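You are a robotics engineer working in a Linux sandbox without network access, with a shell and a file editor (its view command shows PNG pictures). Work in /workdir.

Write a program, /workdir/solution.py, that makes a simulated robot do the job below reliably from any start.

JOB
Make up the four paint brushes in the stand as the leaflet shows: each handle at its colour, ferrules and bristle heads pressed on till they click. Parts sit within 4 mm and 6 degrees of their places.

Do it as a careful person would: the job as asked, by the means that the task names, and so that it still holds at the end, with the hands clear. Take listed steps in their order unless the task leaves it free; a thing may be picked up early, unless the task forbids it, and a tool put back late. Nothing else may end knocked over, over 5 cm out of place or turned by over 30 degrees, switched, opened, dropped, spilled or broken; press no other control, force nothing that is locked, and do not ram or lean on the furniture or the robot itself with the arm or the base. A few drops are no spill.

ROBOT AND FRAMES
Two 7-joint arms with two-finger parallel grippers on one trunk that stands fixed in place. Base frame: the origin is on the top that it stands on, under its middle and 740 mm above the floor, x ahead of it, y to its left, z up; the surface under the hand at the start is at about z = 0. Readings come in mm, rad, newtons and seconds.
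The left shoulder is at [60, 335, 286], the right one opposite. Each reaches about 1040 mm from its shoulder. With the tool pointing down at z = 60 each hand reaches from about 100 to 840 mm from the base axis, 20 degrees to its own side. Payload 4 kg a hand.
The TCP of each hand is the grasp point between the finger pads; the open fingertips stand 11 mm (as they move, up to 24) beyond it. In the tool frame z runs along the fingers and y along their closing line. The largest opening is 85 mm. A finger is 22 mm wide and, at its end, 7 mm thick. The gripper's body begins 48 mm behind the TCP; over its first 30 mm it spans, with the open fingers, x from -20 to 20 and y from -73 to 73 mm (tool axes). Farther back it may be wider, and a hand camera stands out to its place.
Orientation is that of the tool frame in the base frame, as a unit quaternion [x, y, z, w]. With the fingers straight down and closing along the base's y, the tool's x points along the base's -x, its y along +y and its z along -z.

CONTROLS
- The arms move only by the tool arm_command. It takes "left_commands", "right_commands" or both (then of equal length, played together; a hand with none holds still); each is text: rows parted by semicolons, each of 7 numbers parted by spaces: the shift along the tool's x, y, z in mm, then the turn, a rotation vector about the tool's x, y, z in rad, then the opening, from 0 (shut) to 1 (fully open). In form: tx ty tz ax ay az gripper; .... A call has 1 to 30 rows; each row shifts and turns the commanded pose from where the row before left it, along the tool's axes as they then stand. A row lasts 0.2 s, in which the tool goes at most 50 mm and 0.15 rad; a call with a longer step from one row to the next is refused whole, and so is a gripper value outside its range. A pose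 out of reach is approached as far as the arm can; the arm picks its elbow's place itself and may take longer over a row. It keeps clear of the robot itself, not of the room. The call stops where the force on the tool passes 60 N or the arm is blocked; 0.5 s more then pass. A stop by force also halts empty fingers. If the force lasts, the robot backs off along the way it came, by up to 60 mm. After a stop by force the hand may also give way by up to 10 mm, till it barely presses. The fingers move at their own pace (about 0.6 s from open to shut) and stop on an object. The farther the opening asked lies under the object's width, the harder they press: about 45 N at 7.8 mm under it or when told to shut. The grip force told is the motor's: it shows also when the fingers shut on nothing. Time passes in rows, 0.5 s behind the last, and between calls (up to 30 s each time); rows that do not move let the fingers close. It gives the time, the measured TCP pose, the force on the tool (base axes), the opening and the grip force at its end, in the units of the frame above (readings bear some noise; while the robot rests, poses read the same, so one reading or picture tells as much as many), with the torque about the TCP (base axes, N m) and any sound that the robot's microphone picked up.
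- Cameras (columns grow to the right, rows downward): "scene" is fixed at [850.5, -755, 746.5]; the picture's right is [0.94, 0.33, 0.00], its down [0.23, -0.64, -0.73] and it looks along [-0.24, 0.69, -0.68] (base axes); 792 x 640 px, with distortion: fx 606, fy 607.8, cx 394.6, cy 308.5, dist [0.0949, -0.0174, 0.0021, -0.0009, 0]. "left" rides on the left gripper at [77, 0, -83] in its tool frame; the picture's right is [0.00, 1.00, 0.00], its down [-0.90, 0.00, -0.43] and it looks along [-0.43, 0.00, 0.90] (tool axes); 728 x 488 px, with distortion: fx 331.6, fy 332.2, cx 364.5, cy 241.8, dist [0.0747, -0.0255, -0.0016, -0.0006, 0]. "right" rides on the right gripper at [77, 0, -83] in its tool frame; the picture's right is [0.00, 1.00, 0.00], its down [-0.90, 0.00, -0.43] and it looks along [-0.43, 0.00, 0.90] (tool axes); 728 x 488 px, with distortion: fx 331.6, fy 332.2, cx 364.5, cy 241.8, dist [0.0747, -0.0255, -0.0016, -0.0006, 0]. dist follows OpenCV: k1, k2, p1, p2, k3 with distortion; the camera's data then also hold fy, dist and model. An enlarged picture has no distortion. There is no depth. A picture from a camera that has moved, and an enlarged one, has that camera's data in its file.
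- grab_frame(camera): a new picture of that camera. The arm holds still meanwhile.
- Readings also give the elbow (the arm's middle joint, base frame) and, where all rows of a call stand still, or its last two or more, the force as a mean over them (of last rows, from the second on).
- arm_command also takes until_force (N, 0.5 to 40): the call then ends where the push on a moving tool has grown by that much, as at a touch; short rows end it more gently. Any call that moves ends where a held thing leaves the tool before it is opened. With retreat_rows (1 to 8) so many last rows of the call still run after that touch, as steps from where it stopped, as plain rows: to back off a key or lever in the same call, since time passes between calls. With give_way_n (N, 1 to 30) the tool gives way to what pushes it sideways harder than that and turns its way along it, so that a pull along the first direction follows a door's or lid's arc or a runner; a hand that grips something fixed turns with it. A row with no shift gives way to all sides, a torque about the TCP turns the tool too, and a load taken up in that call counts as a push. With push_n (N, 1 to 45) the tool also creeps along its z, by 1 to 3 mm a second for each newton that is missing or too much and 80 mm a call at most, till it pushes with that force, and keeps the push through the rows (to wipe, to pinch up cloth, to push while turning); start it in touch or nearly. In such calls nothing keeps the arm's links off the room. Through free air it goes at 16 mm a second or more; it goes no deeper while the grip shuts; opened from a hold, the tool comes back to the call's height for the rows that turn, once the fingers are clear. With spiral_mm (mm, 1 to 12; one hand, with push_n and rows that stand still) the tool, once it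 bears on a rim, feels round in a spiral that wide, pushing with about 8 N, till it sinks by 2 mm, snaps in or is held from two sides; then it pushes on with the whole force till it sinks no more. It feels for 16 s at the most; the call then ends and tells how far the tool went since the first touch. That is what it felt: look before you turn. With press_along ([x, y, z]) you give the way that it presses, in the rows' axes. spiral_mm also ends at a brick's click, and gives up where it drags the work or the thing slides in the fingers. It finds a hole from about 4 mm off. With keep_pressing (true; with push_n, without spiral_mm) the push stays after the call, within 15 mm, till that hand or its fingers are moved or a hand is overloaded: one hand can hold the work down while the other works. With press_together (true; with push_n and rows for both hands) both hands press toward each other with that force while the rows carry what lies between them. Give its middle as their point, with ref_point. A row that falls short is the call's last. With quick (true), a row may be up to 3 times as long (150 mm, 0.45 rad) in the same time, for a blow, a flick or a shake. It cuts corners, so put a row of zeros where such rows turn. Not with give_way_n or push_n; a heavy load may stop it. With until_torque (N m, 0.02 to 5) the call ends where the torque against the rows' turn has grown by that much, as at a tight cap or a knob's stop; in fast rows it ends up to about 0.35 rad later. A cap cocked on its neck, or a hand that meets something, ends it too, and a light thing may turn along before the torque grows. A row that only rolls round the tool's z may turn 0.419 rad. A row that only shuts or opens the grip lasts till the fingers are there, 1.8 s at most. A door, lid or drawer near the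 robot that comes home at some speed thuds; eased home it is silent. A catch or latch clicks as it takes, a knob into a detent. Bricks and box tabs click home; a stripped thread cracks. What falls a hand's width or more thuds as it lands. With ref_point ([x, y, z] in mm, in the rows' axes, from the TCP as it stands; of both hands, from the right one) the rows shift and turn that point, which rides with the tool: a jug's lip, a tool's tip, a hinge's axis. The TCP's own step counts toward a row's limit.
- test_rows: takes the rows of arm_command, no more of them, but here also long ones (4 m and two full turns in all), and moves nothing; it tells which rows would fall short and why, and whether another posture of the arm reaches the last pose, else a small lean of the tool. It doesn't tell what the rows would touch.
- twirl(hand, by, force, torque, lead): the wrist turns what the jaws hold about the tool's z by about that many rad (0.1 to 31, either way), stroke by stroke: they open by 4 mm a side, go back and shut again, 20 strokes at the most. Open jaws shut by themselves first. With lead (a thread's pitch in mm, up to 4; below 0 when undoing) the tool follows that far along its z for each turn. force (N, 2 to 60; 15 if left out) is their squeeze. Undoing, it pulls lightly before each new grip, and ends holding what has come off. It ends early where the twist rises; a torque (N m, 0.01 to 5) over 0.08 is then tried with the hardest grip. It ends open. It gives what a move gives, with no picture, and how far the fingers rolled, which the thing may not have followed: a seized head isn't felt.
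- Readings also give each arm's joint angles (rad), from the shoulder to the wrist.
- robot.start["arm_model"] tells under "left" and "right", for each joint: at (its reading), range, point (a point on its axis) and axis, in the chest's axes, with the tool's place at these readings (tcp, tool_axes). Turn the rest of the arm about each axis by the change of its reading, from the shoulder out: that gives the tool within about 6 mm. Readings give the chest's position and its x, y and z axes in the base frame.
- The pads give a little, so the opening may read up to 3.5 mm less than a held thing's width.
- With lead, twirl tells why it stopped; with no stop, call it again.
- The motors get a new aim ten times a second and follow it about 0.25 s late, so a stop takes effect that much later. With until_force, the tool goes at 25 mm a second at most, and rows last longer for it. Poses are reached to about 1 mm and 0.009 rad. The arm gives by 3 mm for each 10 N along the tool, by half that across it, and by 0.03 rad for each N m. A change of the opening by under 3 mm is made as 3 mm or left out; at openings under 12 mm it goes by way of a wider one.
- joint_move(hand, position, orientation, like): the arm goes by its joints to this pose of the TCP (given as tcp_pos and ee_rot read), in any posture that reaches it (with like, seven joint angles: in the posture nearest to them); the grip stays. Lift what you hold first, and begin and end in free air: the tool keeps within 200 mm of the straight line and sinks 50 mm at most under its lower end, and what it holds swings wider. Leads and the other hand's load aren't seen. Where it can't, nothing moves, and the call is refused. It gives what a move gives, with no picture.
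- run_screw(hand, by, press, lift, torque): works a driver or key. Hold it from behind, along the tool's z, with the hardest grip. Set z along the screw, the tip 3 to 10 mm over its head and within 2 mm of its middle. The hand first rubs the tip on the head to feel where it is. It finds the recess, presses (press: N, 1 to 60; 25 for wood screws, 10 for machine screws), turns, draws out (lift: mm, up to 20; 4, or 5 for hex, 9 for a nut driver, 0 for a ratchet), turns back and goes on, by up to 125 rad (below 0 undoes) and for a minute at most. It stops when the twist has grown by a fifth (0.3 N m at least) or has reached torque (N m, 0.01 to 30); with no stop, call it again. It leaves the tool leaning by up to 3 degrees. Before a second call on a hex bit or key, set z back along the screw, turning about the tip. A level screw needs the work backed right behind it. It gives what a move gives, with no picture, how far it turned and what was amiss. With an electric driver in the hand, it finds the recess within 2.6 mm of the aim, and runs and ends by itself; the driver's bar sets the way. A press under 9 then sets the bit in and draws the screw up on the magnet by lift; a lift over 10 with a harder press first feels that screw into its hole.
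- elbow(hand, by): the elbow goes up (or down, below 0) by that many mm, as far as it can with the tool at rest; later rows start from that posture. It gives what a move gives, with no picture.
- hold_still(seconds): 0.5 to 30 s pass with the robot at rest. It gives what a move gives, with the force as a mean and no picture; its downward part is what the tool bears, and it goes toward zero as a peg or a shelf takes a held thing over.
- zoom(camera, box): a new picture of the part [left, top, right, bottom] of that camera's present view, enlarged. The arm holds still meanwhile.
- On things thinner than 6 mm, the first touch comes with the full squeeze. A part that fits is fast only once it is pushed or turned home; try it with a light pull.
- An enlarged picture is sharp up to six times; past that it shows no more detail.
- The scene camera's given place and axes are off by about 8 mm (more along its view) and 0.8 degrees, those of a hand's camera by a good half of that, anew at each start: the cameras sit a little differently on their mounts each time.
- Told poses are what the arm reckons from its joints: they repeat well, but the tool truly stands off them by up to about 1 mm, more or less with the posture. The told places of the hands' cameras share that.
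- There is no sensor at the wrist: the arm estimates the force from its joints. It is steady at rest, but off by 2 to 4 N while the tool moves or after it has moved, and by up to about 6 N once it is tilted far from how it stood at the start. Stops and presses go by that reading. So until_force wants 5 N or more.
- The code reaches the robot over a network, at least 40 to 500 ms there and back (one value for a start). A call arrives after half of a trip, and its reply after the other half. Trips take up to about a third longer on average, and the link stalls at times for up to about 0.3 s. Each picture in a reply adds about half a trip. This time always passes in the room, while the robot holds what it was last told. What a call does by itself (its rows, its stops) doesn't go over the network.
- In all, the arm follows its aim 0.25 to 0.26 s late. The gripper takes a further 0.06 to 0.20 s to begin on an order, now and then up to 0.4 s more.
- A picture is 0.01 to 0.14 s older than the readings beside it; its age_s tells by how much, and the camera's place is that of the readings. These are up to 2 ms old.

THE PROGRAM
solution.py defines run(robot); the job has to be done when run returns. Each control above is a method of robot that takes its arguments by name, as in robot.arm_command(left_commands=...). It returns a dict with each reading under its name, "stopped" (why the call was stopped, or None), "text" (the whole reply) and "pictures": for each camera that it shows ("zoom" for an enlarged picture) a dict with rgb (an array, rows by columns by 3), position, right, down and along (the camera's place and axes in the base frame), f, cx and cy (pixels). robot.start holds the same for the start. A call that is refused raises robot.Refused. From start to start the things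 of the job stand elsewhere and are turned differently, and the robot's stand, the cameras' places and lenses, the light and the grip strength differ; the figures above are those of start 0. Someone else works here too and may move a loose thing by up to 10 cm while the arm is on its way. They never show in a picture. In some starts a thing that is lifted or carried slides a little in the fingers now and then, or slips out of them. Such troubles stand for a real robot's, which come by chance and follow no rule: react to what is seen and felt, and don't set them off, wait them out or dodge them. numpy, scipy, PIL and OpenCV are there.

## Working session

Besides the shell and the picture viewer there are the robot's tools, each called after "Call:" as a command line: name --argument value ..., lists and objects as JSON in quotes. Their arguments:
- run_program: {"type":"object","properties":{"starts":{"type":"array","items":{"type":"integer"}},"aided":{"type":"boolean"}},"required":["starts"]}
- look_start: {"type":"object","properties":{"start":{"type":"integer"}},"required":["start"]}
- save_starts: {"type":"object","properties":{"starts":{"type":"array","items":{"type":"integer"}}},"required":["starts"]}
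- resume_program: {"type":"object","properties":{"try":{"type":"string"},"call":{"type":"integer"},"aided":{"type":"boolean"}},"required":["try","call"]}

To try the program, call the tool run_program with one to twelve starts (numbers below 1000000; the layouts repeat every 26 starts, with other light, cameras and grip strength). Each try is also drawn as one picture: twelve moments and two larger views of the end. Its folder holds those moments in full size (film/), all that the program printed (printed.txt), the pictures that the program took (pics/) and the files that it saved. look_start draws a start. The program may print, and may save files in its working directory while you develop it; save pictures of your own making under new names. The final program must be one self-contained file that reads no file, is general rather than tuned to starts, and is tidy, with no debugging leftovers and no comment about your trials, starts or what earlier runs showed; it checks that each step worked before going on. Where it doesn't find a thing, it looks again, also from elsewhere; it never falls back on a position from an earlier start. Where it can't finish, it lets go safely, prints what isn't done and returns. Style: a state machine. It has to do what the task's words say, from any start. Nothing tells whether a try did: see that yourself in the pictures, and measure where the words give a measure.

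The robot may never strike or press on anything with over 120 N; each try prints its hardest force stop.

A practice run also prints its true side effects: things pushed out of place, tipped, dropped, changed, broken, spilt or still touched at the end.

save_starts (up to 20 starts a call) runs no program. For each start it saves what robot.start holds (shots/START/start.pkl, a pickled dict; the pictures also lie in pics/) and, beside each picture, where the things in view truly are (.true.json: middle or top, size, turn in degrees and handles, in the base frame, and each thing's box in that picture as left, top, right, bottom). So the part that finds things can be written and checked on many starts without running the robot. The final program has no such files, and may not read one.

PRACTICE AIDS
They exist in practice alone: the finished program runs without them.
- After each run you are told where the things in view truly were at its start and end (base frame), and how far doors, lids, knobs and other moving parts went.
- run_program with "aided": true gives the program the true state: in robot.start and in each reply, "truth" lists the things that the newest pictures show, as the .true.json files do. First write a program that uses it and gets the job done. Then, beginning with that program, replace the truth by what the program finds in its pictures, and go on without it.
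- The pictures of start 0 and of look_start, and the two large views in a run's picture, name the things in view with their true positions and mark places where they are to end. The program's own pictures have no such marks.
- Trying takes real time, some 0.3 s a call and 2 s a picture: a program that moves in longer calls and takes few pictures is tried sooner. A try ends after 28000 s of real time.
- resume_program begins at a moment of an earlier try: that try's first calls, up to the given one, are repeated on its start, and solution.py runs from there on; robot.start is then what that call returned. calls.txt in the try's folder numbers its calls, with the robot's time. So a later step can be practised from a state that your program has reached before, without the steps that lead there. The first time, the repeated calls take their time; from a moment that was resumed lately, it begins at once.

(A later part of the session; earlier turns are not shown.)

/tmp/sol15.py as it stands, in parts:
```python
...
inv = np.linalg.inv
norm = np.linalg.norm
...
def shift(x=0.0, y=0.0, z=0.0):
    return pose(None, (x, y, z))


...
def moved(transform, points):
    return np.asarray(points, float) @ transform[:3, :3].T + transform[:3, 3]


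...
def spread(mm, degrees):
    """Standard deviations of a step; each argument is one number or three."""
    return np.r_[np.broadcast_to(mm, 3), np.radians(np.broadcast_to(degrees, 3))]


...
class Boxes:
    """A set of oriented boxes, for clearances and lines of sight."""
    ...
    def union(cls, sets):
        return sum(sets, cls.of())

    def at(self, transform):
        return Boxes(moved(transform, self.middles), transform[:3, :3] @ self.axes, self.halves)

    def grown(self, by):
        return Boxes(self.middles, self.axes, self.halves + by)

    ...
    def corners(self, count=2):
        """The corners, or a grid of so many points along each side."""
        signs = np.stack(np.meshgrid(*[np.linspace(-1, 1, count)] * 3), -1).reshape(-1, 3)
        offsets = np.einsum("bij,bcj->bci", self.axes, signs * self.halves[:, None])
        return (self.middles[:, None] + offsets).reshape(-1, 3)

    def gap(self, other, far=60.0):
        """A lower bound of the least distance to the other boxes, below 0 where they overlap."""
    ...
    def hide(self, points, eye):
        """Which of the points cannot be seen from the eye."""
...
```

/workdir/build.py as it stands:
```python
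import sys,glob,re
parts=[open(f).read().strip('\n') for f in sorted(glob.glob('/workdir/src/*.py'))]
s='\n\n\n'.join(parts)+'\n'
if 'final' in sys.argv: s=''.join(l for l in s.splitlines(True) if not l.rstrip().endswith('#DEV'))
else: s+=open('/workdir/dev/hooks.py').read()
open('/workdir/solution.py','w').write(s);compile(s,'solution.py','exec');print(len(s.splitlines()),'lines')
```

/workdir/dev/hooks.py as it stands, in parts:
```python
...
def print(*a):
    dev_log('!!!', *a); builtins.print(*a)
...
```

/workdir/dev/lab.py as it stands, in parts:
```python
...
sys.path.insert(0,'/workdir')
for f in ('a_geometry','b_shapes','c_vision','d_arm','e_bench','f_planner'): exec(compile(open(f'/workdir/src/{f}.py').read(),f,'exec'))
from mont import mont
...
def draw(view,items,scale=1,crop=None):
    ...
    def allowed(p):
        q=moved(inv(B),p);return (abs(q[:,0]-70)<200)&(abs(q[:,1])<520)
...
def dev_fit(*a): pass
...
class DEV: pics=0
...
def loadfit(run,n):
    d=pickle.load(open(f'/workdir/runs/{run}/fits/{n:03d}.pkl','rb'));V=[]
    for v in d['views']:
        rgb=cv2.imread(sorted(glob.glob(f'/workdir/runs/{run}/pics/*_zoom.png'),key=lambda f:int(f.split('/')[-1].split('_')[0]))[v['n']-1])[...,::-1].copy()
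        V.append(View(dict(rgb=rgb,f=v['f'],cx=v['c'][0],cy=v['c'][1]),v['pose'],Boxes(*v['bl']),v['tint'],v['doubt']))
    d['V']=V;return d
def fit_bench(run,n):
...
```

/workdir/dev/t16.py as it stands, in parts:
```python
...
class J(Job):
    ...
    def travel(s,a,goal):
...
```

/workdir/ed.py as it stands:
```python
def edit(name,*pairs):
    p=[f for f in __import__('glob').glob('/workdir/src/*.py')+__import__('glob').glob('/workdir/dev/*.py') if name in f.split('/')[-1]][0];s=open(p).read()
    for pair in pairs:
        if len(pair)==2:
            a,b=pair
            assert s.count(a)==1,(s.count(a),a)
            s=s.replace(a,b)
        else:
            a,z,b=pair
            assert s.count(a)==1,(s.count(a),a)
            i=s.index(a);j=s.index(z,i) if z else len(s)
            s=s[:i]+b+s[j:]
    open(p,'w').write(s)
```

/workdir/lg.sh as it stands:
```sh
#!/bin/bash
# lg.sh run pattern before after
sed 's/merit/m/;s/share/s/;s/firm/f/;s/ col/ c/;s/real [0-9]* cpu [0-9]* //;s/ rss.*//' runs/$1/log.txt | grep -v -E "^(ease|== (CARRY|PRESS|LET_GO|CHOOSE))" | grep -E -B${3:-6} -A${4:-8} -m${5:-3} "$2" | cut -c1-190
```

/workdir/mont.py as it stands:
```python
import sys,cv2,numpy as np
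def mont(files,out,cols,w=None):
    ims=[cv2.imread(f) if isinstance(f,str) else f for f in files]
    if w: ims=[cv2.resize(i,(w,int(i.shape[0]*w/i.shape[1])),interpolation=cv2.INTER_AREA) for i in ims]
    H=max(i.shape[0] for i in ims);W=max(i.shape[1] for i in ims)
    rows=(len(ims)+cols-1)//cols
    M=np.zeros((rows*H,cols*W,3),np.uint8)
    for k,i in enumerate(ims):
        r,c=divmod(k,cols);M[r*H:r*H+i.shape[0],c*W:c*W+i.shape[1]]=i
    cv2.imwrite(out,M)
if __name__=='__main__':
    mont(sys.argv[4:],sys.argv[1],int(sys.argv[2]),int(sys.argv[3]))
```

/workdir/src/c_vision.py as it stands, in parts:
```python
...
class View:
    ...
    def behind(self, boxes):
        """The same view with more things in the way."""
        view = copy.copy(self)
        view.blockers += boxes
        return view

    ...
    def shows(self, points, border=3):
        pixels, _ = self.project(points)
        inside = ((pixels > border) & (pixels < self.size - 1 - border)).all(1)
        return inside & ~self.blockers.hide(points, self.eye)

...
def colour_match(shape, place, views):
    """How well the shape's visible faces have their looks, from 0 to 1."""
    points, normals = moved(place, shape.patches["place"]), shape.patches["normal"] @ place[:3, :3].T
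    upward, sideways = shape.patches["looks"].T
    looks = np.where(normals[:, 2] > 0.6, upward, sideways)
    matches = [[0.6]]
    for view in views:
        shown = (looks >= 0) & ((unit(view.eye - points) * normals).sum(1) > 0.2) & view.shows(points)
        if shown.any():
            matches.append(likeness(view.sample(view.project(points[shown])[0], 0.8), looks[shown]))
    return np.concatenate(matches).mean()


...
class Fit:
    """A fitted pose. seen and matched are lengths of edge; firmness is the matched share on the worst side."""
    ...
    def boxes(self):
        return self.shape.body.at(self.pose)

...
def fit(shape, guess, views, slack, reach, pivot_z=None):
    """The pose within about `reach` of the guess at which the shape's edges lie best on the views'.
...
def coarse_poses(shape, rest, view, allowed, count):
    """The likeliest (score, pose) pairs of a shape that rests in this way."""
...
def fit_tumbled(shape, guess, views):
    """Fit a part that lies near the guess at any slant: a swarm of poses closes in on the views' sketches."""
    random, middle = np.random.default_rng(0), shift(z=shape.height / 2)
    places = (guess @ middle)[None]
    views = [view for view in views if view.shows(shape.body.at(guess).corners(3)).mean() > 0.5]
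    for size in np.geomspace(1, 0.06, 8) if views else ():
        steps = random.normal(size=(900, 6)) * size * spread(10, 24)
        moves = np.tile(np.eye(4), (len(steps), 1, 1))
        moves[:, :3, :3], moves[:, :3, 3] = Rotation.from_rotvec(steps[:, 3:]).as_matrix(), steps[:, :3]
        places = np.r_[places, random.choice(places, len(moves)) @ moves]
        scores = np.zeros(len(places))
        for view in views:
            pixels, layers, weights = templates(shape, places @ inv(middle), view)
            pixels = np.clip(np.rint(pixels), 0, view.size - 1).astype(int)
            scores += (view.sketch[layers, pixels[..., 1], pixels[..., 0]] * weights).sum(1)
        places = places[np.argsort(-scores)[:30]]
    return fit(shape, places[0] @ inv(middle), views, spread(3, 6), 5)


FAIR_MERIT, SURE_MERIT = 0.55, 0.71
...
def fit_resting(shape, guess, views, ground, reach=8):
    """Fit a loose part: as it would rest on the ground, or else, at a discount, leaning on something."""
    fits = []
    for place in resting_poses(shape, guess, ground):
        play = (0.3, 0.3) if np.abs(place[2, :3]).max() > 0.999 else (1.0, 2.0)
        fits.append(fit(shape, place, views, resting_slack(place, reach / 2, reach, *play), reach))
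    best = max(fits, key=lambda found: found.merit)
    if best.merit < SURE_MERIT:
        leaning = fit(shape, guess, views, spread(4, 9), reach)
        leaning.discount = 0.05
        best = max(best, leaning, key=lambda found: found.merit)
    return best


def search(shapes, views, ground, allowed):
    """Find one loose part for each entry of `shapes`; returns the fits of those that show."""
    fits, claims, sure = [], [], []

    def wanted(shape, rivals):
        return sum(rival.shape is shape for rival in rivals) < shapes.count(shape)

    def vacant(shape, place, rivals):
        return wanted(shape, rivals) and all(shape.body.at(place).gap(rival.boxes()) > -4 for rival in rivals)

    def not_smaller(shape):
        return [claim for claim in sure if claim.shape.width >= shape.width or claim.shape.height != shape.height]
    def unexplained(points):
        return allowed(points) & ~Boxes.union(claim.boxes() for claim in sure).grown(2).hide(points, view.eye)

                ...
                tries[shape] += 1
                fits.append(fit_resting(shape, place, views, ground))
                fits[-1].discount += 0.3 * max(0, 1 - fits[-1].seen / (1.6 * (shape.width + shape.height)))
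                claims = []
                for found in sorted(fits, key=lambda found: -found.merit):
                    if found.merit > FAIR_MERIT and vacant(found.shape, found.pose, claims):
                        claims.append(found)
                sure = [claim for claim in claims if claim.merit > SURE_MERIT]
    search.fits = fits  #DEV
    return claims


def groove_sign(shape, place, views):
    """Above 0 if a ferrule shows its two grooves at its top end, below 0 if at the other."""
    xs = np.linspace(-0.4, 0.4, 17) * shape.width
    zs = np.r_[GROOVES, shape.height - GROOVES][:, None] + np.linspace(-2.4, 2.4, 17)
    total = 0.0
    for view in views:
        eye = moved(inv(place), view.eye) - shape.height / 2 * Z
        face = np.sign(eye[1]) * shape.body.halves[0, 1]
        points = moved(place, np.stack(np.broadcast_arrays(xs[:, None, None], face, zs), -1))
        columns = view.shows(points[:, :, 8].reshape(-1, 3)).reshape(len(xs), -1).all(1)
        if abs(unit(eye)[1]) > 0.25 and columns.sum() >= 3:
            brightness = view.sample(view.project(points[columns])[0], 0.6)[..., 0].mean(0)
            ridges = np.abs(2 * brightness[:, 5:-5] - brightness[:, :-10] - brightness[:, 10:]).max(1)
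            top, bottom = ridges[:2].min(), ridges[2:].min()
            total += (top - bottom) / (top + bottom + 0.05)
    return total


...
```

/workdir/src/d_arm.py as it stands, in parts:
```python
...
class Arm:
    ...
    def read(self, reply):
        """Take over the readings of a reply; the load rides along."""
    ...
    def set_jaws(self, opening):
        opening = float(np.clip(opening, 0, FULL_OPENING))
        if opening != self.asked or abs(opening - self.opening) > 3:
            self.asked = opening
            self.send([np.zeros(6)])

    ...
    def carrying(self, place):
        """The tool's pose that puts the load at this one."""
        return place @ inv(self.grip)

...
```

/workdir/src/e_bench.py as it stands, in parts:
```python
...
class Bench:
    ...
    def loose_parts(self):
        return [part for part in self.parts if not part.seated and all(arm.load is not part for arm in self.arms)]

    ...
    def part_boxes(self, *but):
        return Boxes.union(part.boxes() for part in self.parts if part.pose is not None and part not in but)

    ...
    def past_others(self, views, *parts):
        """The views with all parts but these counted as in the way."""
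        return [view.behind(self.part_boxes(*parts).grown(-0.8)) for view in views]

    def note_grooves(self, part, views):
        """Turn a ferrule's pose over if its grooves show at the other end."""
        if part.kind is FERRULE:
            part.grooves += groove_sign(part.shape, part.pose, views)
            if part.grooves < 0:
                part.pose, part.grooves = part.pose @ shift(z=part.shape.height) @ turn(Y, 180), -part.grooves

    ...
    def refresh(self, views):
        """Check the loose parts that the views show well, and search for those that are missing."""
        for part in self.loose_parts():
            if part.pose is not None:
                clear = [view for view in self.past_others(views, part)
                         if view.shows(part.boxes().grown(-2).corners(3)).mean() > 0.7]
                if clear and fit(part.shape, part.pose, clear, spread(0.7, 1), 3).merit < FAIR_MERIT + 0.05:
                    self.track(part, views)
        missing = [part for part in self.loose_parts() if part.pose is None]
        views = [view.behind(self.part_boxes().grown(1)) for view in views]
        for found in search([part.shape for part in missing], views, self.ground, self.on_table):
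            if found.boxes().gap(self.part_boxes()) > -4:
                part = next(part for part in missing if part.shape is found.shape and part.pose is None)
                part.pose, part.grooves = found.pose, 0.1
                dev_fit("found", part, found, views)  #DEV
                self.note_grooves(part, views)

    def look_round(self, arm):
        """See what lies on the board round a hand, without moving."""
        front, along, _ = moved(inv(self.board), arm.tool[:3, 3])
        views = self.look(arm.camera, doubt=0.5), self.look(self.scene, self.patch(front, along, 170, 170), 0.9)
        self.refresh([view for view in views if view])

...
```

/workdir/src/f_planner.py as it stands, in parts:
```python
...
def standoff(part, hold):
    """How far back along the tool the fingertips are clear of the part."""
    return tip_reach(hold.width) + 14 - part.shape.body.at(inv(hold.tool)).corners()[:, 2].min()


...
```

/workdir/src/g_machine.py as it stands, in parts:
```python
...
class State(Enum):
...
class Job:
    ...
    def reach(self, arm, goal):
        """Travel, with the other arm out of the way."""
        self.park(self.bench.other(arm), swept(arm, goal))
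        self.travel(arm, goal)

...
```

```bash
cd /workdir && cat > /tmp/e1.py <<'EOF'
from ed import edit
edit('c_vision',
("    return fit(shape, places[0] @ inv(middle), views, spread(3, 6), 5)\n",
 "    return replace(fit(shape, places[0] @ inv(middle), views, spread(3, 6), 5), discount=0.08)\n"),
("""        leaning = fit(shape, guess, views, spread(4, 9), reach)
        leaning.discount = 0.05
""","""        leaning = replace(fit(shape, guess, views, spread(4, 9), reach), discount=0.05)
"""),
("    fits, claims, sure = [], [], []\n","    fits, claims, sure, all_guesses = [], [], [], []\n"),
("""    for view in views:
        guesses = [(score""","    search.fits = fits",
'''    def weigh(found):
        found.discount += 0.3 * max(0, 1 - found.seen / (1.6 * (found.shape.width + found.shape.height)))
        fits.append(found)
        claims.clear()
        for rival in sorted(fits, key=lambda rival: -rival.merit):
            if rival.merit > FAIR_MERIT and vacant(rival.shape, rival.pose, claims):
                claims.append(rival)
        sure[:] = [claim for claim in claims if claim.merit > SURE_MERIT]

    def worth_trying(guesses, most, rivals):
        tries = dict.fromkeys(shapes, 0)
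        for _, shape, place in sorted(guesses, key=lambda guess: -guess[0]):
            if tries[shape] < most and vacant(shape, place, rivals(shape)):
                tries[shape] += 1
                yield shape, place

    for view in views:
        guesses = [(score, shape, place) for shape in dict.fromkeys(shapes) if wanted(shape, sure)
                   for rest in shape.rests for score, place in coarse_poses(shape, rest, view, unexplained, 25)]
        all_guesses += guesses
        for shape, place in worth_trying(guesses, 6, not_smaller):
            weigh(fit_resting(shape, place, views, ground))
    for shape, place in worth_trying(all_guesses, 12, lambda shape: claims):
        weigh(fit_tumbled(shape, place, views))
'''))
EOF
PYTHONPATH=. python /tmp/e1.py
cat > dev/t19.py <<'EOF'
exec(open('/workdir/dev/lab.py').read())
for run,n,name,c in (('017_start4',59,'first twin head',(461,-116,27)),('017_start7',19,'second twin head',(621,-15,41)),('017_start7',27,'second twin head',(621,-15,41)),('017_start7',44,'second twin head',(621,-15,41))):
    d=loadfit(run,n);b=fit_bench(run,n);p=b.N[name];p.pose=None;V=[v.behind(b.part_boxes().grown(1)) for v in d['V']];t=time.time()
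    C=search([p.shape],V,b.ground,b.on_table)
    print(run,n,len(V),'%.0fs'%(time.time()-t),[('%.2f'%f.merit,round(norm(moved(f.pose,34*Z)-c))) for f in C],[('%.2f'%f.merit,round(norm(moved(f.pose,34*Z)-c))) for f in search.fits[6*len(V):]])
EOF
python dev/t19.py; nproc; grep -c found runs/015_start17/log.txt; grep found runs/015_start17/log.txt | cut -c1-150
```

```text
017_start4 59 7 0s [('0.75', 413)] []
017_start7 19 2 2s [('0.65', 227)] []
017_start7 27 2 2s [('0.58', 135)] []
017_start7 44 2 2s [('0.77', 75)] []
2
13
   fit 2 found first twin head merit 0.86 share 0.88 firm 0.72 col 0.97 seen 742 at [222.6 113.   12.8] err [-0.2 -0.1 -1.2] tilt 104.8/106 
   fit 3 found second twin head merit 0.83 share 0.85 firm 0.65 col 0.98 seen 924 at [204.   28.3  15.3] err [-0.2 -0.7 -0.6] tilt 90.0/90 
   fit 4 found red handle merit 0.82 share 0.81 firm 0.70 col 0.93 seen 846 at [ -2.2 346.1  17.1] err [ 1.1  1.2 -0.6] tilt 89.6/90 
   fit 5 found narrow head merit 0.80 share 0.82 firm 0.66 col 0.92 seen 380 at [149.3 345.5  42.9] err [ 0.7 -0.2 -2. ] tilt 0.0/0 
   fit 6 found medium head merit 0.80 share 0.80 firm 0.68 col 0.91 seen 632 at [149.2 278.   42.9] err [ 0.3  0.3 -2. ] tilt 0.1/0 
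   fit 7 found wide head merit 0.79 share 0.79 firm 0.67 col 0.92 seen 746 at [149.3 191.9  42.9] err [-0.1  0.2 -1.9] tilt 0.1/0 
   fit 8 found narrow ferrule merit 0.78 share 0.77 firm 0.63 col 0.94 seen 344 at [  79.3 -139.1   17.4] err [-0.8 -0.4 -1. ] tilt 90.1/90 g0.1
   fit 9 found yellow handle merit 0.78 share 0.72 firm 0.66 col 0.95 seen 1150 at [ -2.3 255.9  17.1] err [ 0.7  1.  -0.4] tilt 89.6/90 
   fit 10 found double ferrule merit 0.78 share 0.74 firm 0.61 col 0.98 seen 377 at [ 210.3 -424.4   17.5] err [-2.3 -1.4 -0.9] tilt 90.2/90 g0.1
   fit 11 found wide ferrule merit 0.77 share 0.78 firm 0.63 col 0.91 seen 533 at [ 150.3 -250.1   26. ] err [-1.3 -0.7 -0.5] tilt 0.2/0 g0.1
   fit 12 found medium ferrule merit 0.77 share 0.76 firm 0.61 col 0.93 seen 416 at [ 211.4 -200.    17.4] err [-1.  -1.  -1.3] tilt 90.2/90 g0.1
   fit 13 found orange handle merit 0.77 share 0.73 firm 0.63 col 0.94 seen 1202 at [  -1.7 -254.9   17.2] err [-2.3  0.1  0.1] tilt 89.7/90 
   fit 14 found blue handle merit 0.76 share 0.70 firm 0.61 col 0.98 seen 990 at [  -1.8 -360.3   17.1] err [-3.  -0.2  0.1] tilt 89.8/90 
```

```bash
cd /workdir && cat > dev/t19.py <<'EOF'
exec(open('/workdir/dev/lab.py').read())
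for run,n,name,c in (('017_start4',59,'first twin head',(461,-116,27)),('017_start7',19,'second twin head',(621,-15,41)),('017_start7',27,'second twin head',(621,-15,41)),('017_start7',44,'second twin head',(621,-15,41))):
    d=loadfit(run,n);b=fit_bench(run,n);p=b.N[name];print(d['tag'],d['name'],p.pose is None,[q.name for q in b.loose_parts() if q.pose is None]);V=[v.behind(b.part_boxes().grown(1)) for v in d['V']];t=time.time()
    C=search([q.shape for q in b.loose_parts() if q.pose is None],V,b.ground,b.on_table)
    print(run,n,len(V),'%.0fs'%(time.time()-t),[('%.2f'%f.merit,round(norm(moved(f.pose,34*Z)-c))) for f in C],[('%.2f'%f.merit,round(norm(moved(f.pose,34*Z)-c))) for f in search.fits if f.discount>=.08 and f.merit>.4])
EOF
python dev/t19.py
```

```text
found medium ferrule True ['first twin head']
017_start4 59 7 0s [('0.75', 413)] []
track second twin head False ['yellow handle']
017_start7 19 2 0s [('0.79', 111)] []
found red handle True ['second twin head']
017_start7 27 2 2s [('0.58', 135)] [('0.55', 237), ('0.56', 160)]
found medium ferrule True ['second twin head']
017_start7 44 2 2s [('0.77', 75)] [('0.55', 134), ('0.46', 156)]
```

```bash
cd /workdir && cat > dev/t19.py <<'EOF'
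exec(open('/workdir/dev/lab.py').read())
ims=[]
for run,n,name,c in (('017_start4',59,'first twin head',(461,-116,27)),('017_start7',27,'second twin head',(621,-15,41)),('017_start7',44,'second twin head',(621,-15,41))):
    d=loadfit(run,n);b=fit_bench(run,n);p=b.N[name];V=[v.behind(b.part_boxes().grown(1)) for v in d['V']];t=time.time()
    C=search([q.shape for q in b.loose_parts() if q.pose is None],V,b.ground,b.on_table)
    for f in C:
        print(f.merit,f.seen,[(q.name,round(f.boxes().gap(q.boxes()))) for q in b.parts if q.pose is not None and f.boxes().gap(q.boxes())<5],moved(inv(b.board),moved(f.pose,34*Z)))
        ims+=[draw(v,[(f.shape,f.pose,(0,255,0))],2,300) for v in V if v.shows(f.boxes().corners(3)).mean()>.3][:2]
cv2.imwrite('/workdir/m1.png',np.hstack(ims))
EOF
python dev/t19.py; ./lg.sh 017_start4 "fit 59 " 4 6 1
```

```text
0.7464690608678968 246.86542796928498 [('medium head', -12)] [149.23 270.97  43.02]
0.5775192932693205 134.05167396521819 [('wide head', -12)] [151.15 177.82  43.  ]
0.7743945223675263 231.41827169641076 [('first twin head', -9)] [212.11  99.27  19.36]
!!! HAND_OVER: the first twin head slipped out of the left hand
== RECOVER first twin head left clock 1256 call 589
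   fit 58 track medium ferrule m 0.36 s 0.46 f 0.38 c 0.24 seen 204 at [  93.2 -119.6   17.4] err [ 0.2 -0.1 -0.9] tilt 89.9/90 g3.0
== SURVEY first twin head left clock 1257 call 592
   fit 59 found medium ferrule m 0.60 s 0.58 f 0.41 c 0.80 seen 544 at [  92.8 -119.9   17.4] err [-0.1 -0.4 -0.9] tilt 90.1/90 g0.1
== APPROACH narrow head left clock 1288 call 608
   fit 60 track narrow head m 0.82 s 0.84 f 0.66 c 0.95 seen 248 at [149.5 344.8  43. ] err [-0.5  0.3 -1.5] tilt 0.0/0 
== PICK narrow head left clock 1302 call 612
== ALIGN narrow head left clock 1314 call 618
   fit 61 grip narrow head m 0.65 s 0.80 f 0.61 c 0.54 seen 191 at [-23.8 128.9 250.5] err [ 0.1 -0.2 -0.7] tilt 0.4/0 
   fit 62 seated narrow ferrule m 0.75 s 0.69 f 0.62 c 0.94 seen 138 at [ -0.4 127.3 185.1] err [-0.7 -0.4 -0.1] tilt 0.3/0 g4.9
```

View /workdir/m1.png

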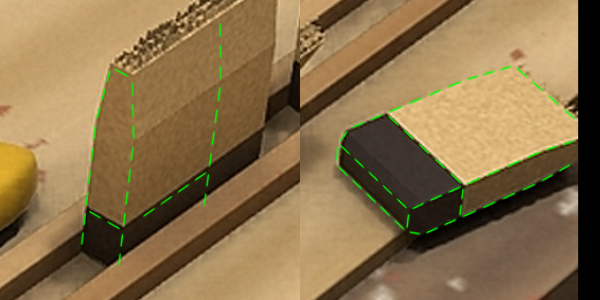

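```bash
cd /workdir && cat > /tmp/e1.py <<'EOF'
from ed import edit
edit('c_vision',
('''def search(shapes, views, ground, allowed):
    """Find one loose part for each entry of `shapes`; returns the fits of those that show."""
''','''def search(shapes, views, ground, allowed, known):
    """Find one loose part for each entry of `shapes`, outside the known boxes; returns the fits of those that show."""
    views = [view.behind(known.grown(1)) for view in views]
'''),
("        return wanted(shape, rivals) and all(shape.body.at(place).gap(rival.boxes()) > -4 for rival in rivals)\n",
 "        return wanted(shape, rivals) and shape.body.at(place).gap(known + Boxes.union(map(Fit.boxes, rivals))) > -4\n"),
("~Boxes.union(claim.boxes() for claim in sure).grown(2)","~Boxes.union(map(Fit.boxes, sure)).grown(2)"))
edit('e_bench',
("        views = [view.behind(self.part_boxes().grown(1)) for view in views]\n","    def look_round",
'''        for found in search([part.shape for part in missing], views, self.ground, self.on_table, self.part_boxes()):
            part = next(part for part in missing if part.shape is found.shape and part.pose is None)
            part.pose, part.grooves = found.pose, 0.1
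            dev_fit("found", part, found, views)  #DEV
            self.note_grooves(part, self.past_others(views, part))

'''))
EOF
PYTHONPATH=. python /tmp/e1.py
cat > dev/t19.py <<'EOF'
exec(open('/workdir/dev/lab.py').read())
for run,n,name,c in (('017_start4',59,'first twin head',(461,-116,27)),('017_start7',27,'second twin head',(621,-15,41)),('017_start7',44,'second twin head',(621,-15,41))):
    d=loadfit(run,n);b=fit_bench(run,n);p=b.N[name];V=d['V'];t=time.time()
    C=search([q.shape for q in b.loose_parts() if q.pose is None],V,b.ground,b.on_table,b.part_boxes())
    print(run,n,len(V),'%.0fs'%(time.time()-t),[('%.2f'%f.merit,round(norm(moved(f.pose,34*Z)-c))) for f in C],[('%.2f'%f.merit,round(norm(moved(f.pose,34*Z)-c))) for f in search.fits if f.discount>=.08 and f.merit>.4])
EOF
python dev/t19.py
cat > dev/t20.py <<'EOF'
exec(open('/workdir/dev/lab.py').read())
import re
for run in sys.argv[1:]:
    L=open(f'runs/{run}/log.txt').read().split('== APPROACH')[0];n=int(re.findall(r'fit (\d+) found',L)[-1])
    d=loadfit(run,n);b=fit_bench(run,n);t=time.time()
    C=search(list(dict.fromkeys(q.shape for q in b.parts)),d['V'],b.ground,b.on_table,b.part_boxes())
    nm={q.shape:q.name for q in b.parts}
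    F=sorted([f for f in search.fits if f.boxes().gap(b.part_boxes())>-4],key=lambda f:-f.merit)[:3]
    print(run,len(d['V']),'%.0fs'%(time.time()-t),len(C),[(nm[f.shape],'%.2f d%.2f'%(f.merit,f.discount)) for f in F],flush=True)
EOF
(python dev/t20.py 015_start{17,18,19,20,21} > o1.txt &  python dev/t20.py 015_start{22,23,24,25,2} >o2.txt; wait); cat o1.txt o2.txt
```

```text
017_start4 59 7 18s [] [('0.48', 414), ('0.43', 408)]
017_start7 27 2 2s [('0.59', 18)] []
017_start7 44 2 3s [('0.68', 2)] [('0.57', 121), ('0.51', 256), ('0.43', 315), ('0.68', 2)]
Still running in the background as job /tmp/bash_jobs.1000/f2ec19d532f2 (pid 5040).
```

```bash
cd /workdir && cat o1.txt o2.txt
```

```text
015_start17 5 143s 0 [('medium ferrule', '0.51 d0.00'), ('wide ferrule', '0.51 d0.00'), ('wide ferrule', '0.51 d0.00')]
015_start18 5 125s 2 [('second twin head', '0.60 d0.00'), ('narrow ferrule', '0.57 d0.00'), ('narrow head', '0.53 d0.00')]
015_start19 5 134s 0 [('second twin head', '0.51 d0.00'), ('narrow head', '0.50 d0.00'), ('second twin head', '0.50 d0.00')]
015_start20 5 117s 1 [('double ferrule', '0.59 d0.01'), ('narrow ferrule', '0.54 d0.00'), ('narrow ferrule', '0.54 d0.00')]
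015_start21 5 114s 1 [('double ferrule', '0.56 d0.01'), ('wide head', '0.52 d0.08'), ('narrow head', '0.51 d0.00')]
015_start22 5 104s 3 [('wide ferrule', '0.61 d0.01'), ('double ferrule', '0.59 d0.02'), ('wide head', '0.58 d0.08')]
015_start23 5 136s 1 [('narrow ferrule', '0.57 d0.15'), ('narrow ferrule', '0.56 d0.13'), ('medium ferrule', '0.55 d0.00')]
015_start24 5 137s 0 [('medium ferrule', '0.50 d0.05'), ('medium ferrule', '0.50 d0.05'), ('medium ferrule', '0.48 d0.05')]
015_start25 5 140s 0 [('medium ferrule', '0.52 d0.00'), ('narrow ferrule', '0.51 d0.05'), ('medium ferrule', '0.50 d0.01')]
015_start2 5 131s 0 [('wide head', '0.52 d0.05'), ('medium head', '0.52 d0.08'), ('wide ferrule', '0.51 d0.00')]
```

```bash
cd /workdir && cat > /tmp/e1.py <<'EOF'
from ed import edit
edit('c_vision',
("def search(shapes","def groove_sign",
'''def search(shapes, views, ground, allowed, known):
    """Find one loose part for each entry of `shapes`, outside the known boxes; returns the fits of those that show."""
    views = [view.behind(known.grown(1)) for view in views]
    fits, claims, sure, all_guesses = [], [], [], []

    def wanted(shape, rivals):
        return sum(rival.shape is shape for rival in rivals) < shapes.count(shape)

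    def taken(rivals):
        return known + Boxes.union(rival.boxes() for rival in rivals)

    def vacant(shape, place, rivals):
        return wanted(shape, rivals) and shape.body.at(place).gap(taken(rivals)) > -4

    def unexplained(points):
        return allowed(points) & ~taken(sure).grown(2).hide(points, view.eye)

    def worth_trying(guesses, most, rise):
        """The best guesses that are free when raised by so much; a part may prove wider than it was taken for."""
        tries = dict.fromkeys(shapes, 0)
        for _, shape, place in sorted(guesses, key=lambda guess: -guess[0]):
            rivals = [claim for claim in sure if claim.shape.width >= shape.width or claim.shape.height != shape.height]
            if tries[shape] < most and vacant(shape, shift(z=rise) @ place, rivals):
                tries[shape] += 1
                yield shape, place

    def weigh(found):
        found.discount += 0.3 * max(0, 1 - found.seen / (1.6 * (found.shape.width + found.shape.height)))
        fits.append(found)
        claims.clear()
        for rival in sorted(fits, key=lambda rival: -rival.merit):
            if rival.merit > FAIR_MERIT and vacant(rival.shape, rival.pose, claims):
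                claims.append(rival)
        sure[:] = [claim for claim in claims if claim.merit > SURE_MERIT]

    for view in views:
        guesses = [(score, shape, place) for shape in dict.fromkeys(shapes) if wanted(shape, sure)
                   for rest in shape.rests for score, place in coarse_poses(shape, rest, view, unexplained, 25)]
        all_guesses += guesses
        for shape, place in worth_trying(guesses, 6, 0):
            weigh(fit_resting(shape, place, views, ground))
    for shape, place in worth_trying(all_guesses, 16, 15):
        weigh(fit_tumbled(shape, place, views))
    search.fits = fits  #DEV
    return claims


'''))
EOF
PYTHONPATH=. python /tmp/e1.py
python dev/t19.py
```

```text
017_start4 59 7 19s [('0.64', 1)] [('0.64', 1), ('0.64', 1), ('0.53', 2), ('0.64', 1), ('0.48', 414), ('0.64', 1)]
017_start7 27 2 6s [('0.70', 70)] [('0.60', 249), ('0.57', 204), ('0.68', 4), ('0.68', 9), ('0.40', 143), ('0.75', 75), ('0.52', 7), ('0.70', 70), ('0.46', 168)]
017_start7 44 2 6s [('0.68', 2)] [('0.57', 121), ('0.51', 256), ('0.43', 315), ('0.60', 73), ('0.68', 2), ('0.67', 2), ('0.46', 375), ('0.51', 261)]
```

```bash
cd /workdir && cat > /tmp/e1.py <<'EOF'
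from ed import edit
edit('e_bench',
("""        part.pose = found.pose if found.merit > FAIR_MERIT or found.outline > 0.52 else None
        if part.pose is not None:
            self.note_grooves(part, views)
        return part.pose is not None
""","""        there = (found.merit > FAIR_MERIT or found.outline > 0.52) and found.boxes().gap(self.part_boxes(part)) > -6
        part.pose = found.pose if there else None
        if there:
            self.note_grooves(part, views)
        return there
"""))
edit('g_machine',
("""        self.reach(giver, giver.carrying(place))
        taker.set_jaws(top.width + 14)
        self.travel(taker, place @ top.tool @ shift(z=-standoff(part, top) - 15))
""","""        taker.set_jaws(top.width + 14)
        try:
            self.reach(giver, giver.carrying(place))
            self.travel(taker, place @ top.tool @ shift(z=-standoff(part, top) - 15))
        except NoWay:
            return State.SET_DOWN
"""))
EOF
PYTHONPATH=. python /tmp/e1.py
(timeout 550 python dev/t16.py 0 3 4 7 10 > o1.txt &  timeout 550 python dev/t16.py 2 9 16 20 23 >o2.txt; wait); cat o1.txt o2.txt
```

```text
0 | 70s | yaw 0 | [6, 6] | 78 | len 6625 risk 4.72 | gaps | [103.  30.  89.] | q2 -0.09 | [150, 105, 105, 150, 150, 105, 150, 150, 105]
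3 | 71s | yaw 0 | [6, 6] | 82 | len 6458 risk 4.63 | gaps | [103.  39.  89.] | q2 -0.09 | [150, 105, 105, 150, 105, 105, 150, 105, 105, 150]
4 | 42s | yaw -45 | [6, 6] | 83 | len 7501 risk 5.02 | gaps | [88. 53. 62.] | q2 -0.52 | [105, 105, 105, 150, 105, 105, 105, 105, 105]
7 | 41s | yaw -45 | [6, 6] | 82 | len 6834 risk 5.39 | gaps | [88. 53. 62.] | q2 -0.55 | [105, 105, 105, 150, 105, 105, 105, 105, 105]
10 | 27s | yaw 45 | [6, 6] | 82 | len 7385 risk 4.74 | gaps | [51. 63. 50.] | q2 -0.31 | [105, 105, 105, 150, 65, 65, 65, 65, 65]
2 | 41s | yaw 45 | [6, 6] | 84 | len 7661 risk 5.37 | gaps | [91. 62. 42.] | q2 -0.31 | [105, 105, 105, 150, 65, 65, 65, 65, 65] | double ferrule 5.5
9 | 49s | yaw -45 | [6, 6] | 83 | len 7143 risk 5.31 | gaps | [88. 52. 62.] | q2 -0.55 | [105, 105, 105, 150, 105, 105, 105, 105, 105]
16 | 21s | yaw 45 | [6, 6] | 78 | len 7398 risk 5.34 | gaps | [51. 65. 50.] | q2 -0.31 | [105, 105, 105, 150, 65, 65, 105, 65]
20 | 46s | yaw -45 | [6, 6] | 82 | len 7474 risk 6.54 | gaps | [88. 53. 57.] | q2 -0.55 | [105, 105, 105, 150, 105, 105, 65, 105, 105]
23 | 70s | yaw 0 | [6, 6] | 82 | len 6319 risk 4.74 | gaps | [103.  35.  89.] | q2 -0.09 | [150, 105, 105, 150, 105, 105, 105, 105, 105, 150]
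```

```bash
cd /workdir && python build.py final && grep -n -i -E "dev|truth|debug" solution.py; python -m pyflakes solution.py 2>&1 | head; awk 'length>122' solution.py | wc -l
```

```text
2157 lines
85:    """Standard deviations of a step; each argument is one number or three."""
603:    slack holds the standard deviations of the guess, about the point pivot_z on its axis.
python3.13: No module named pyflakes
6
```

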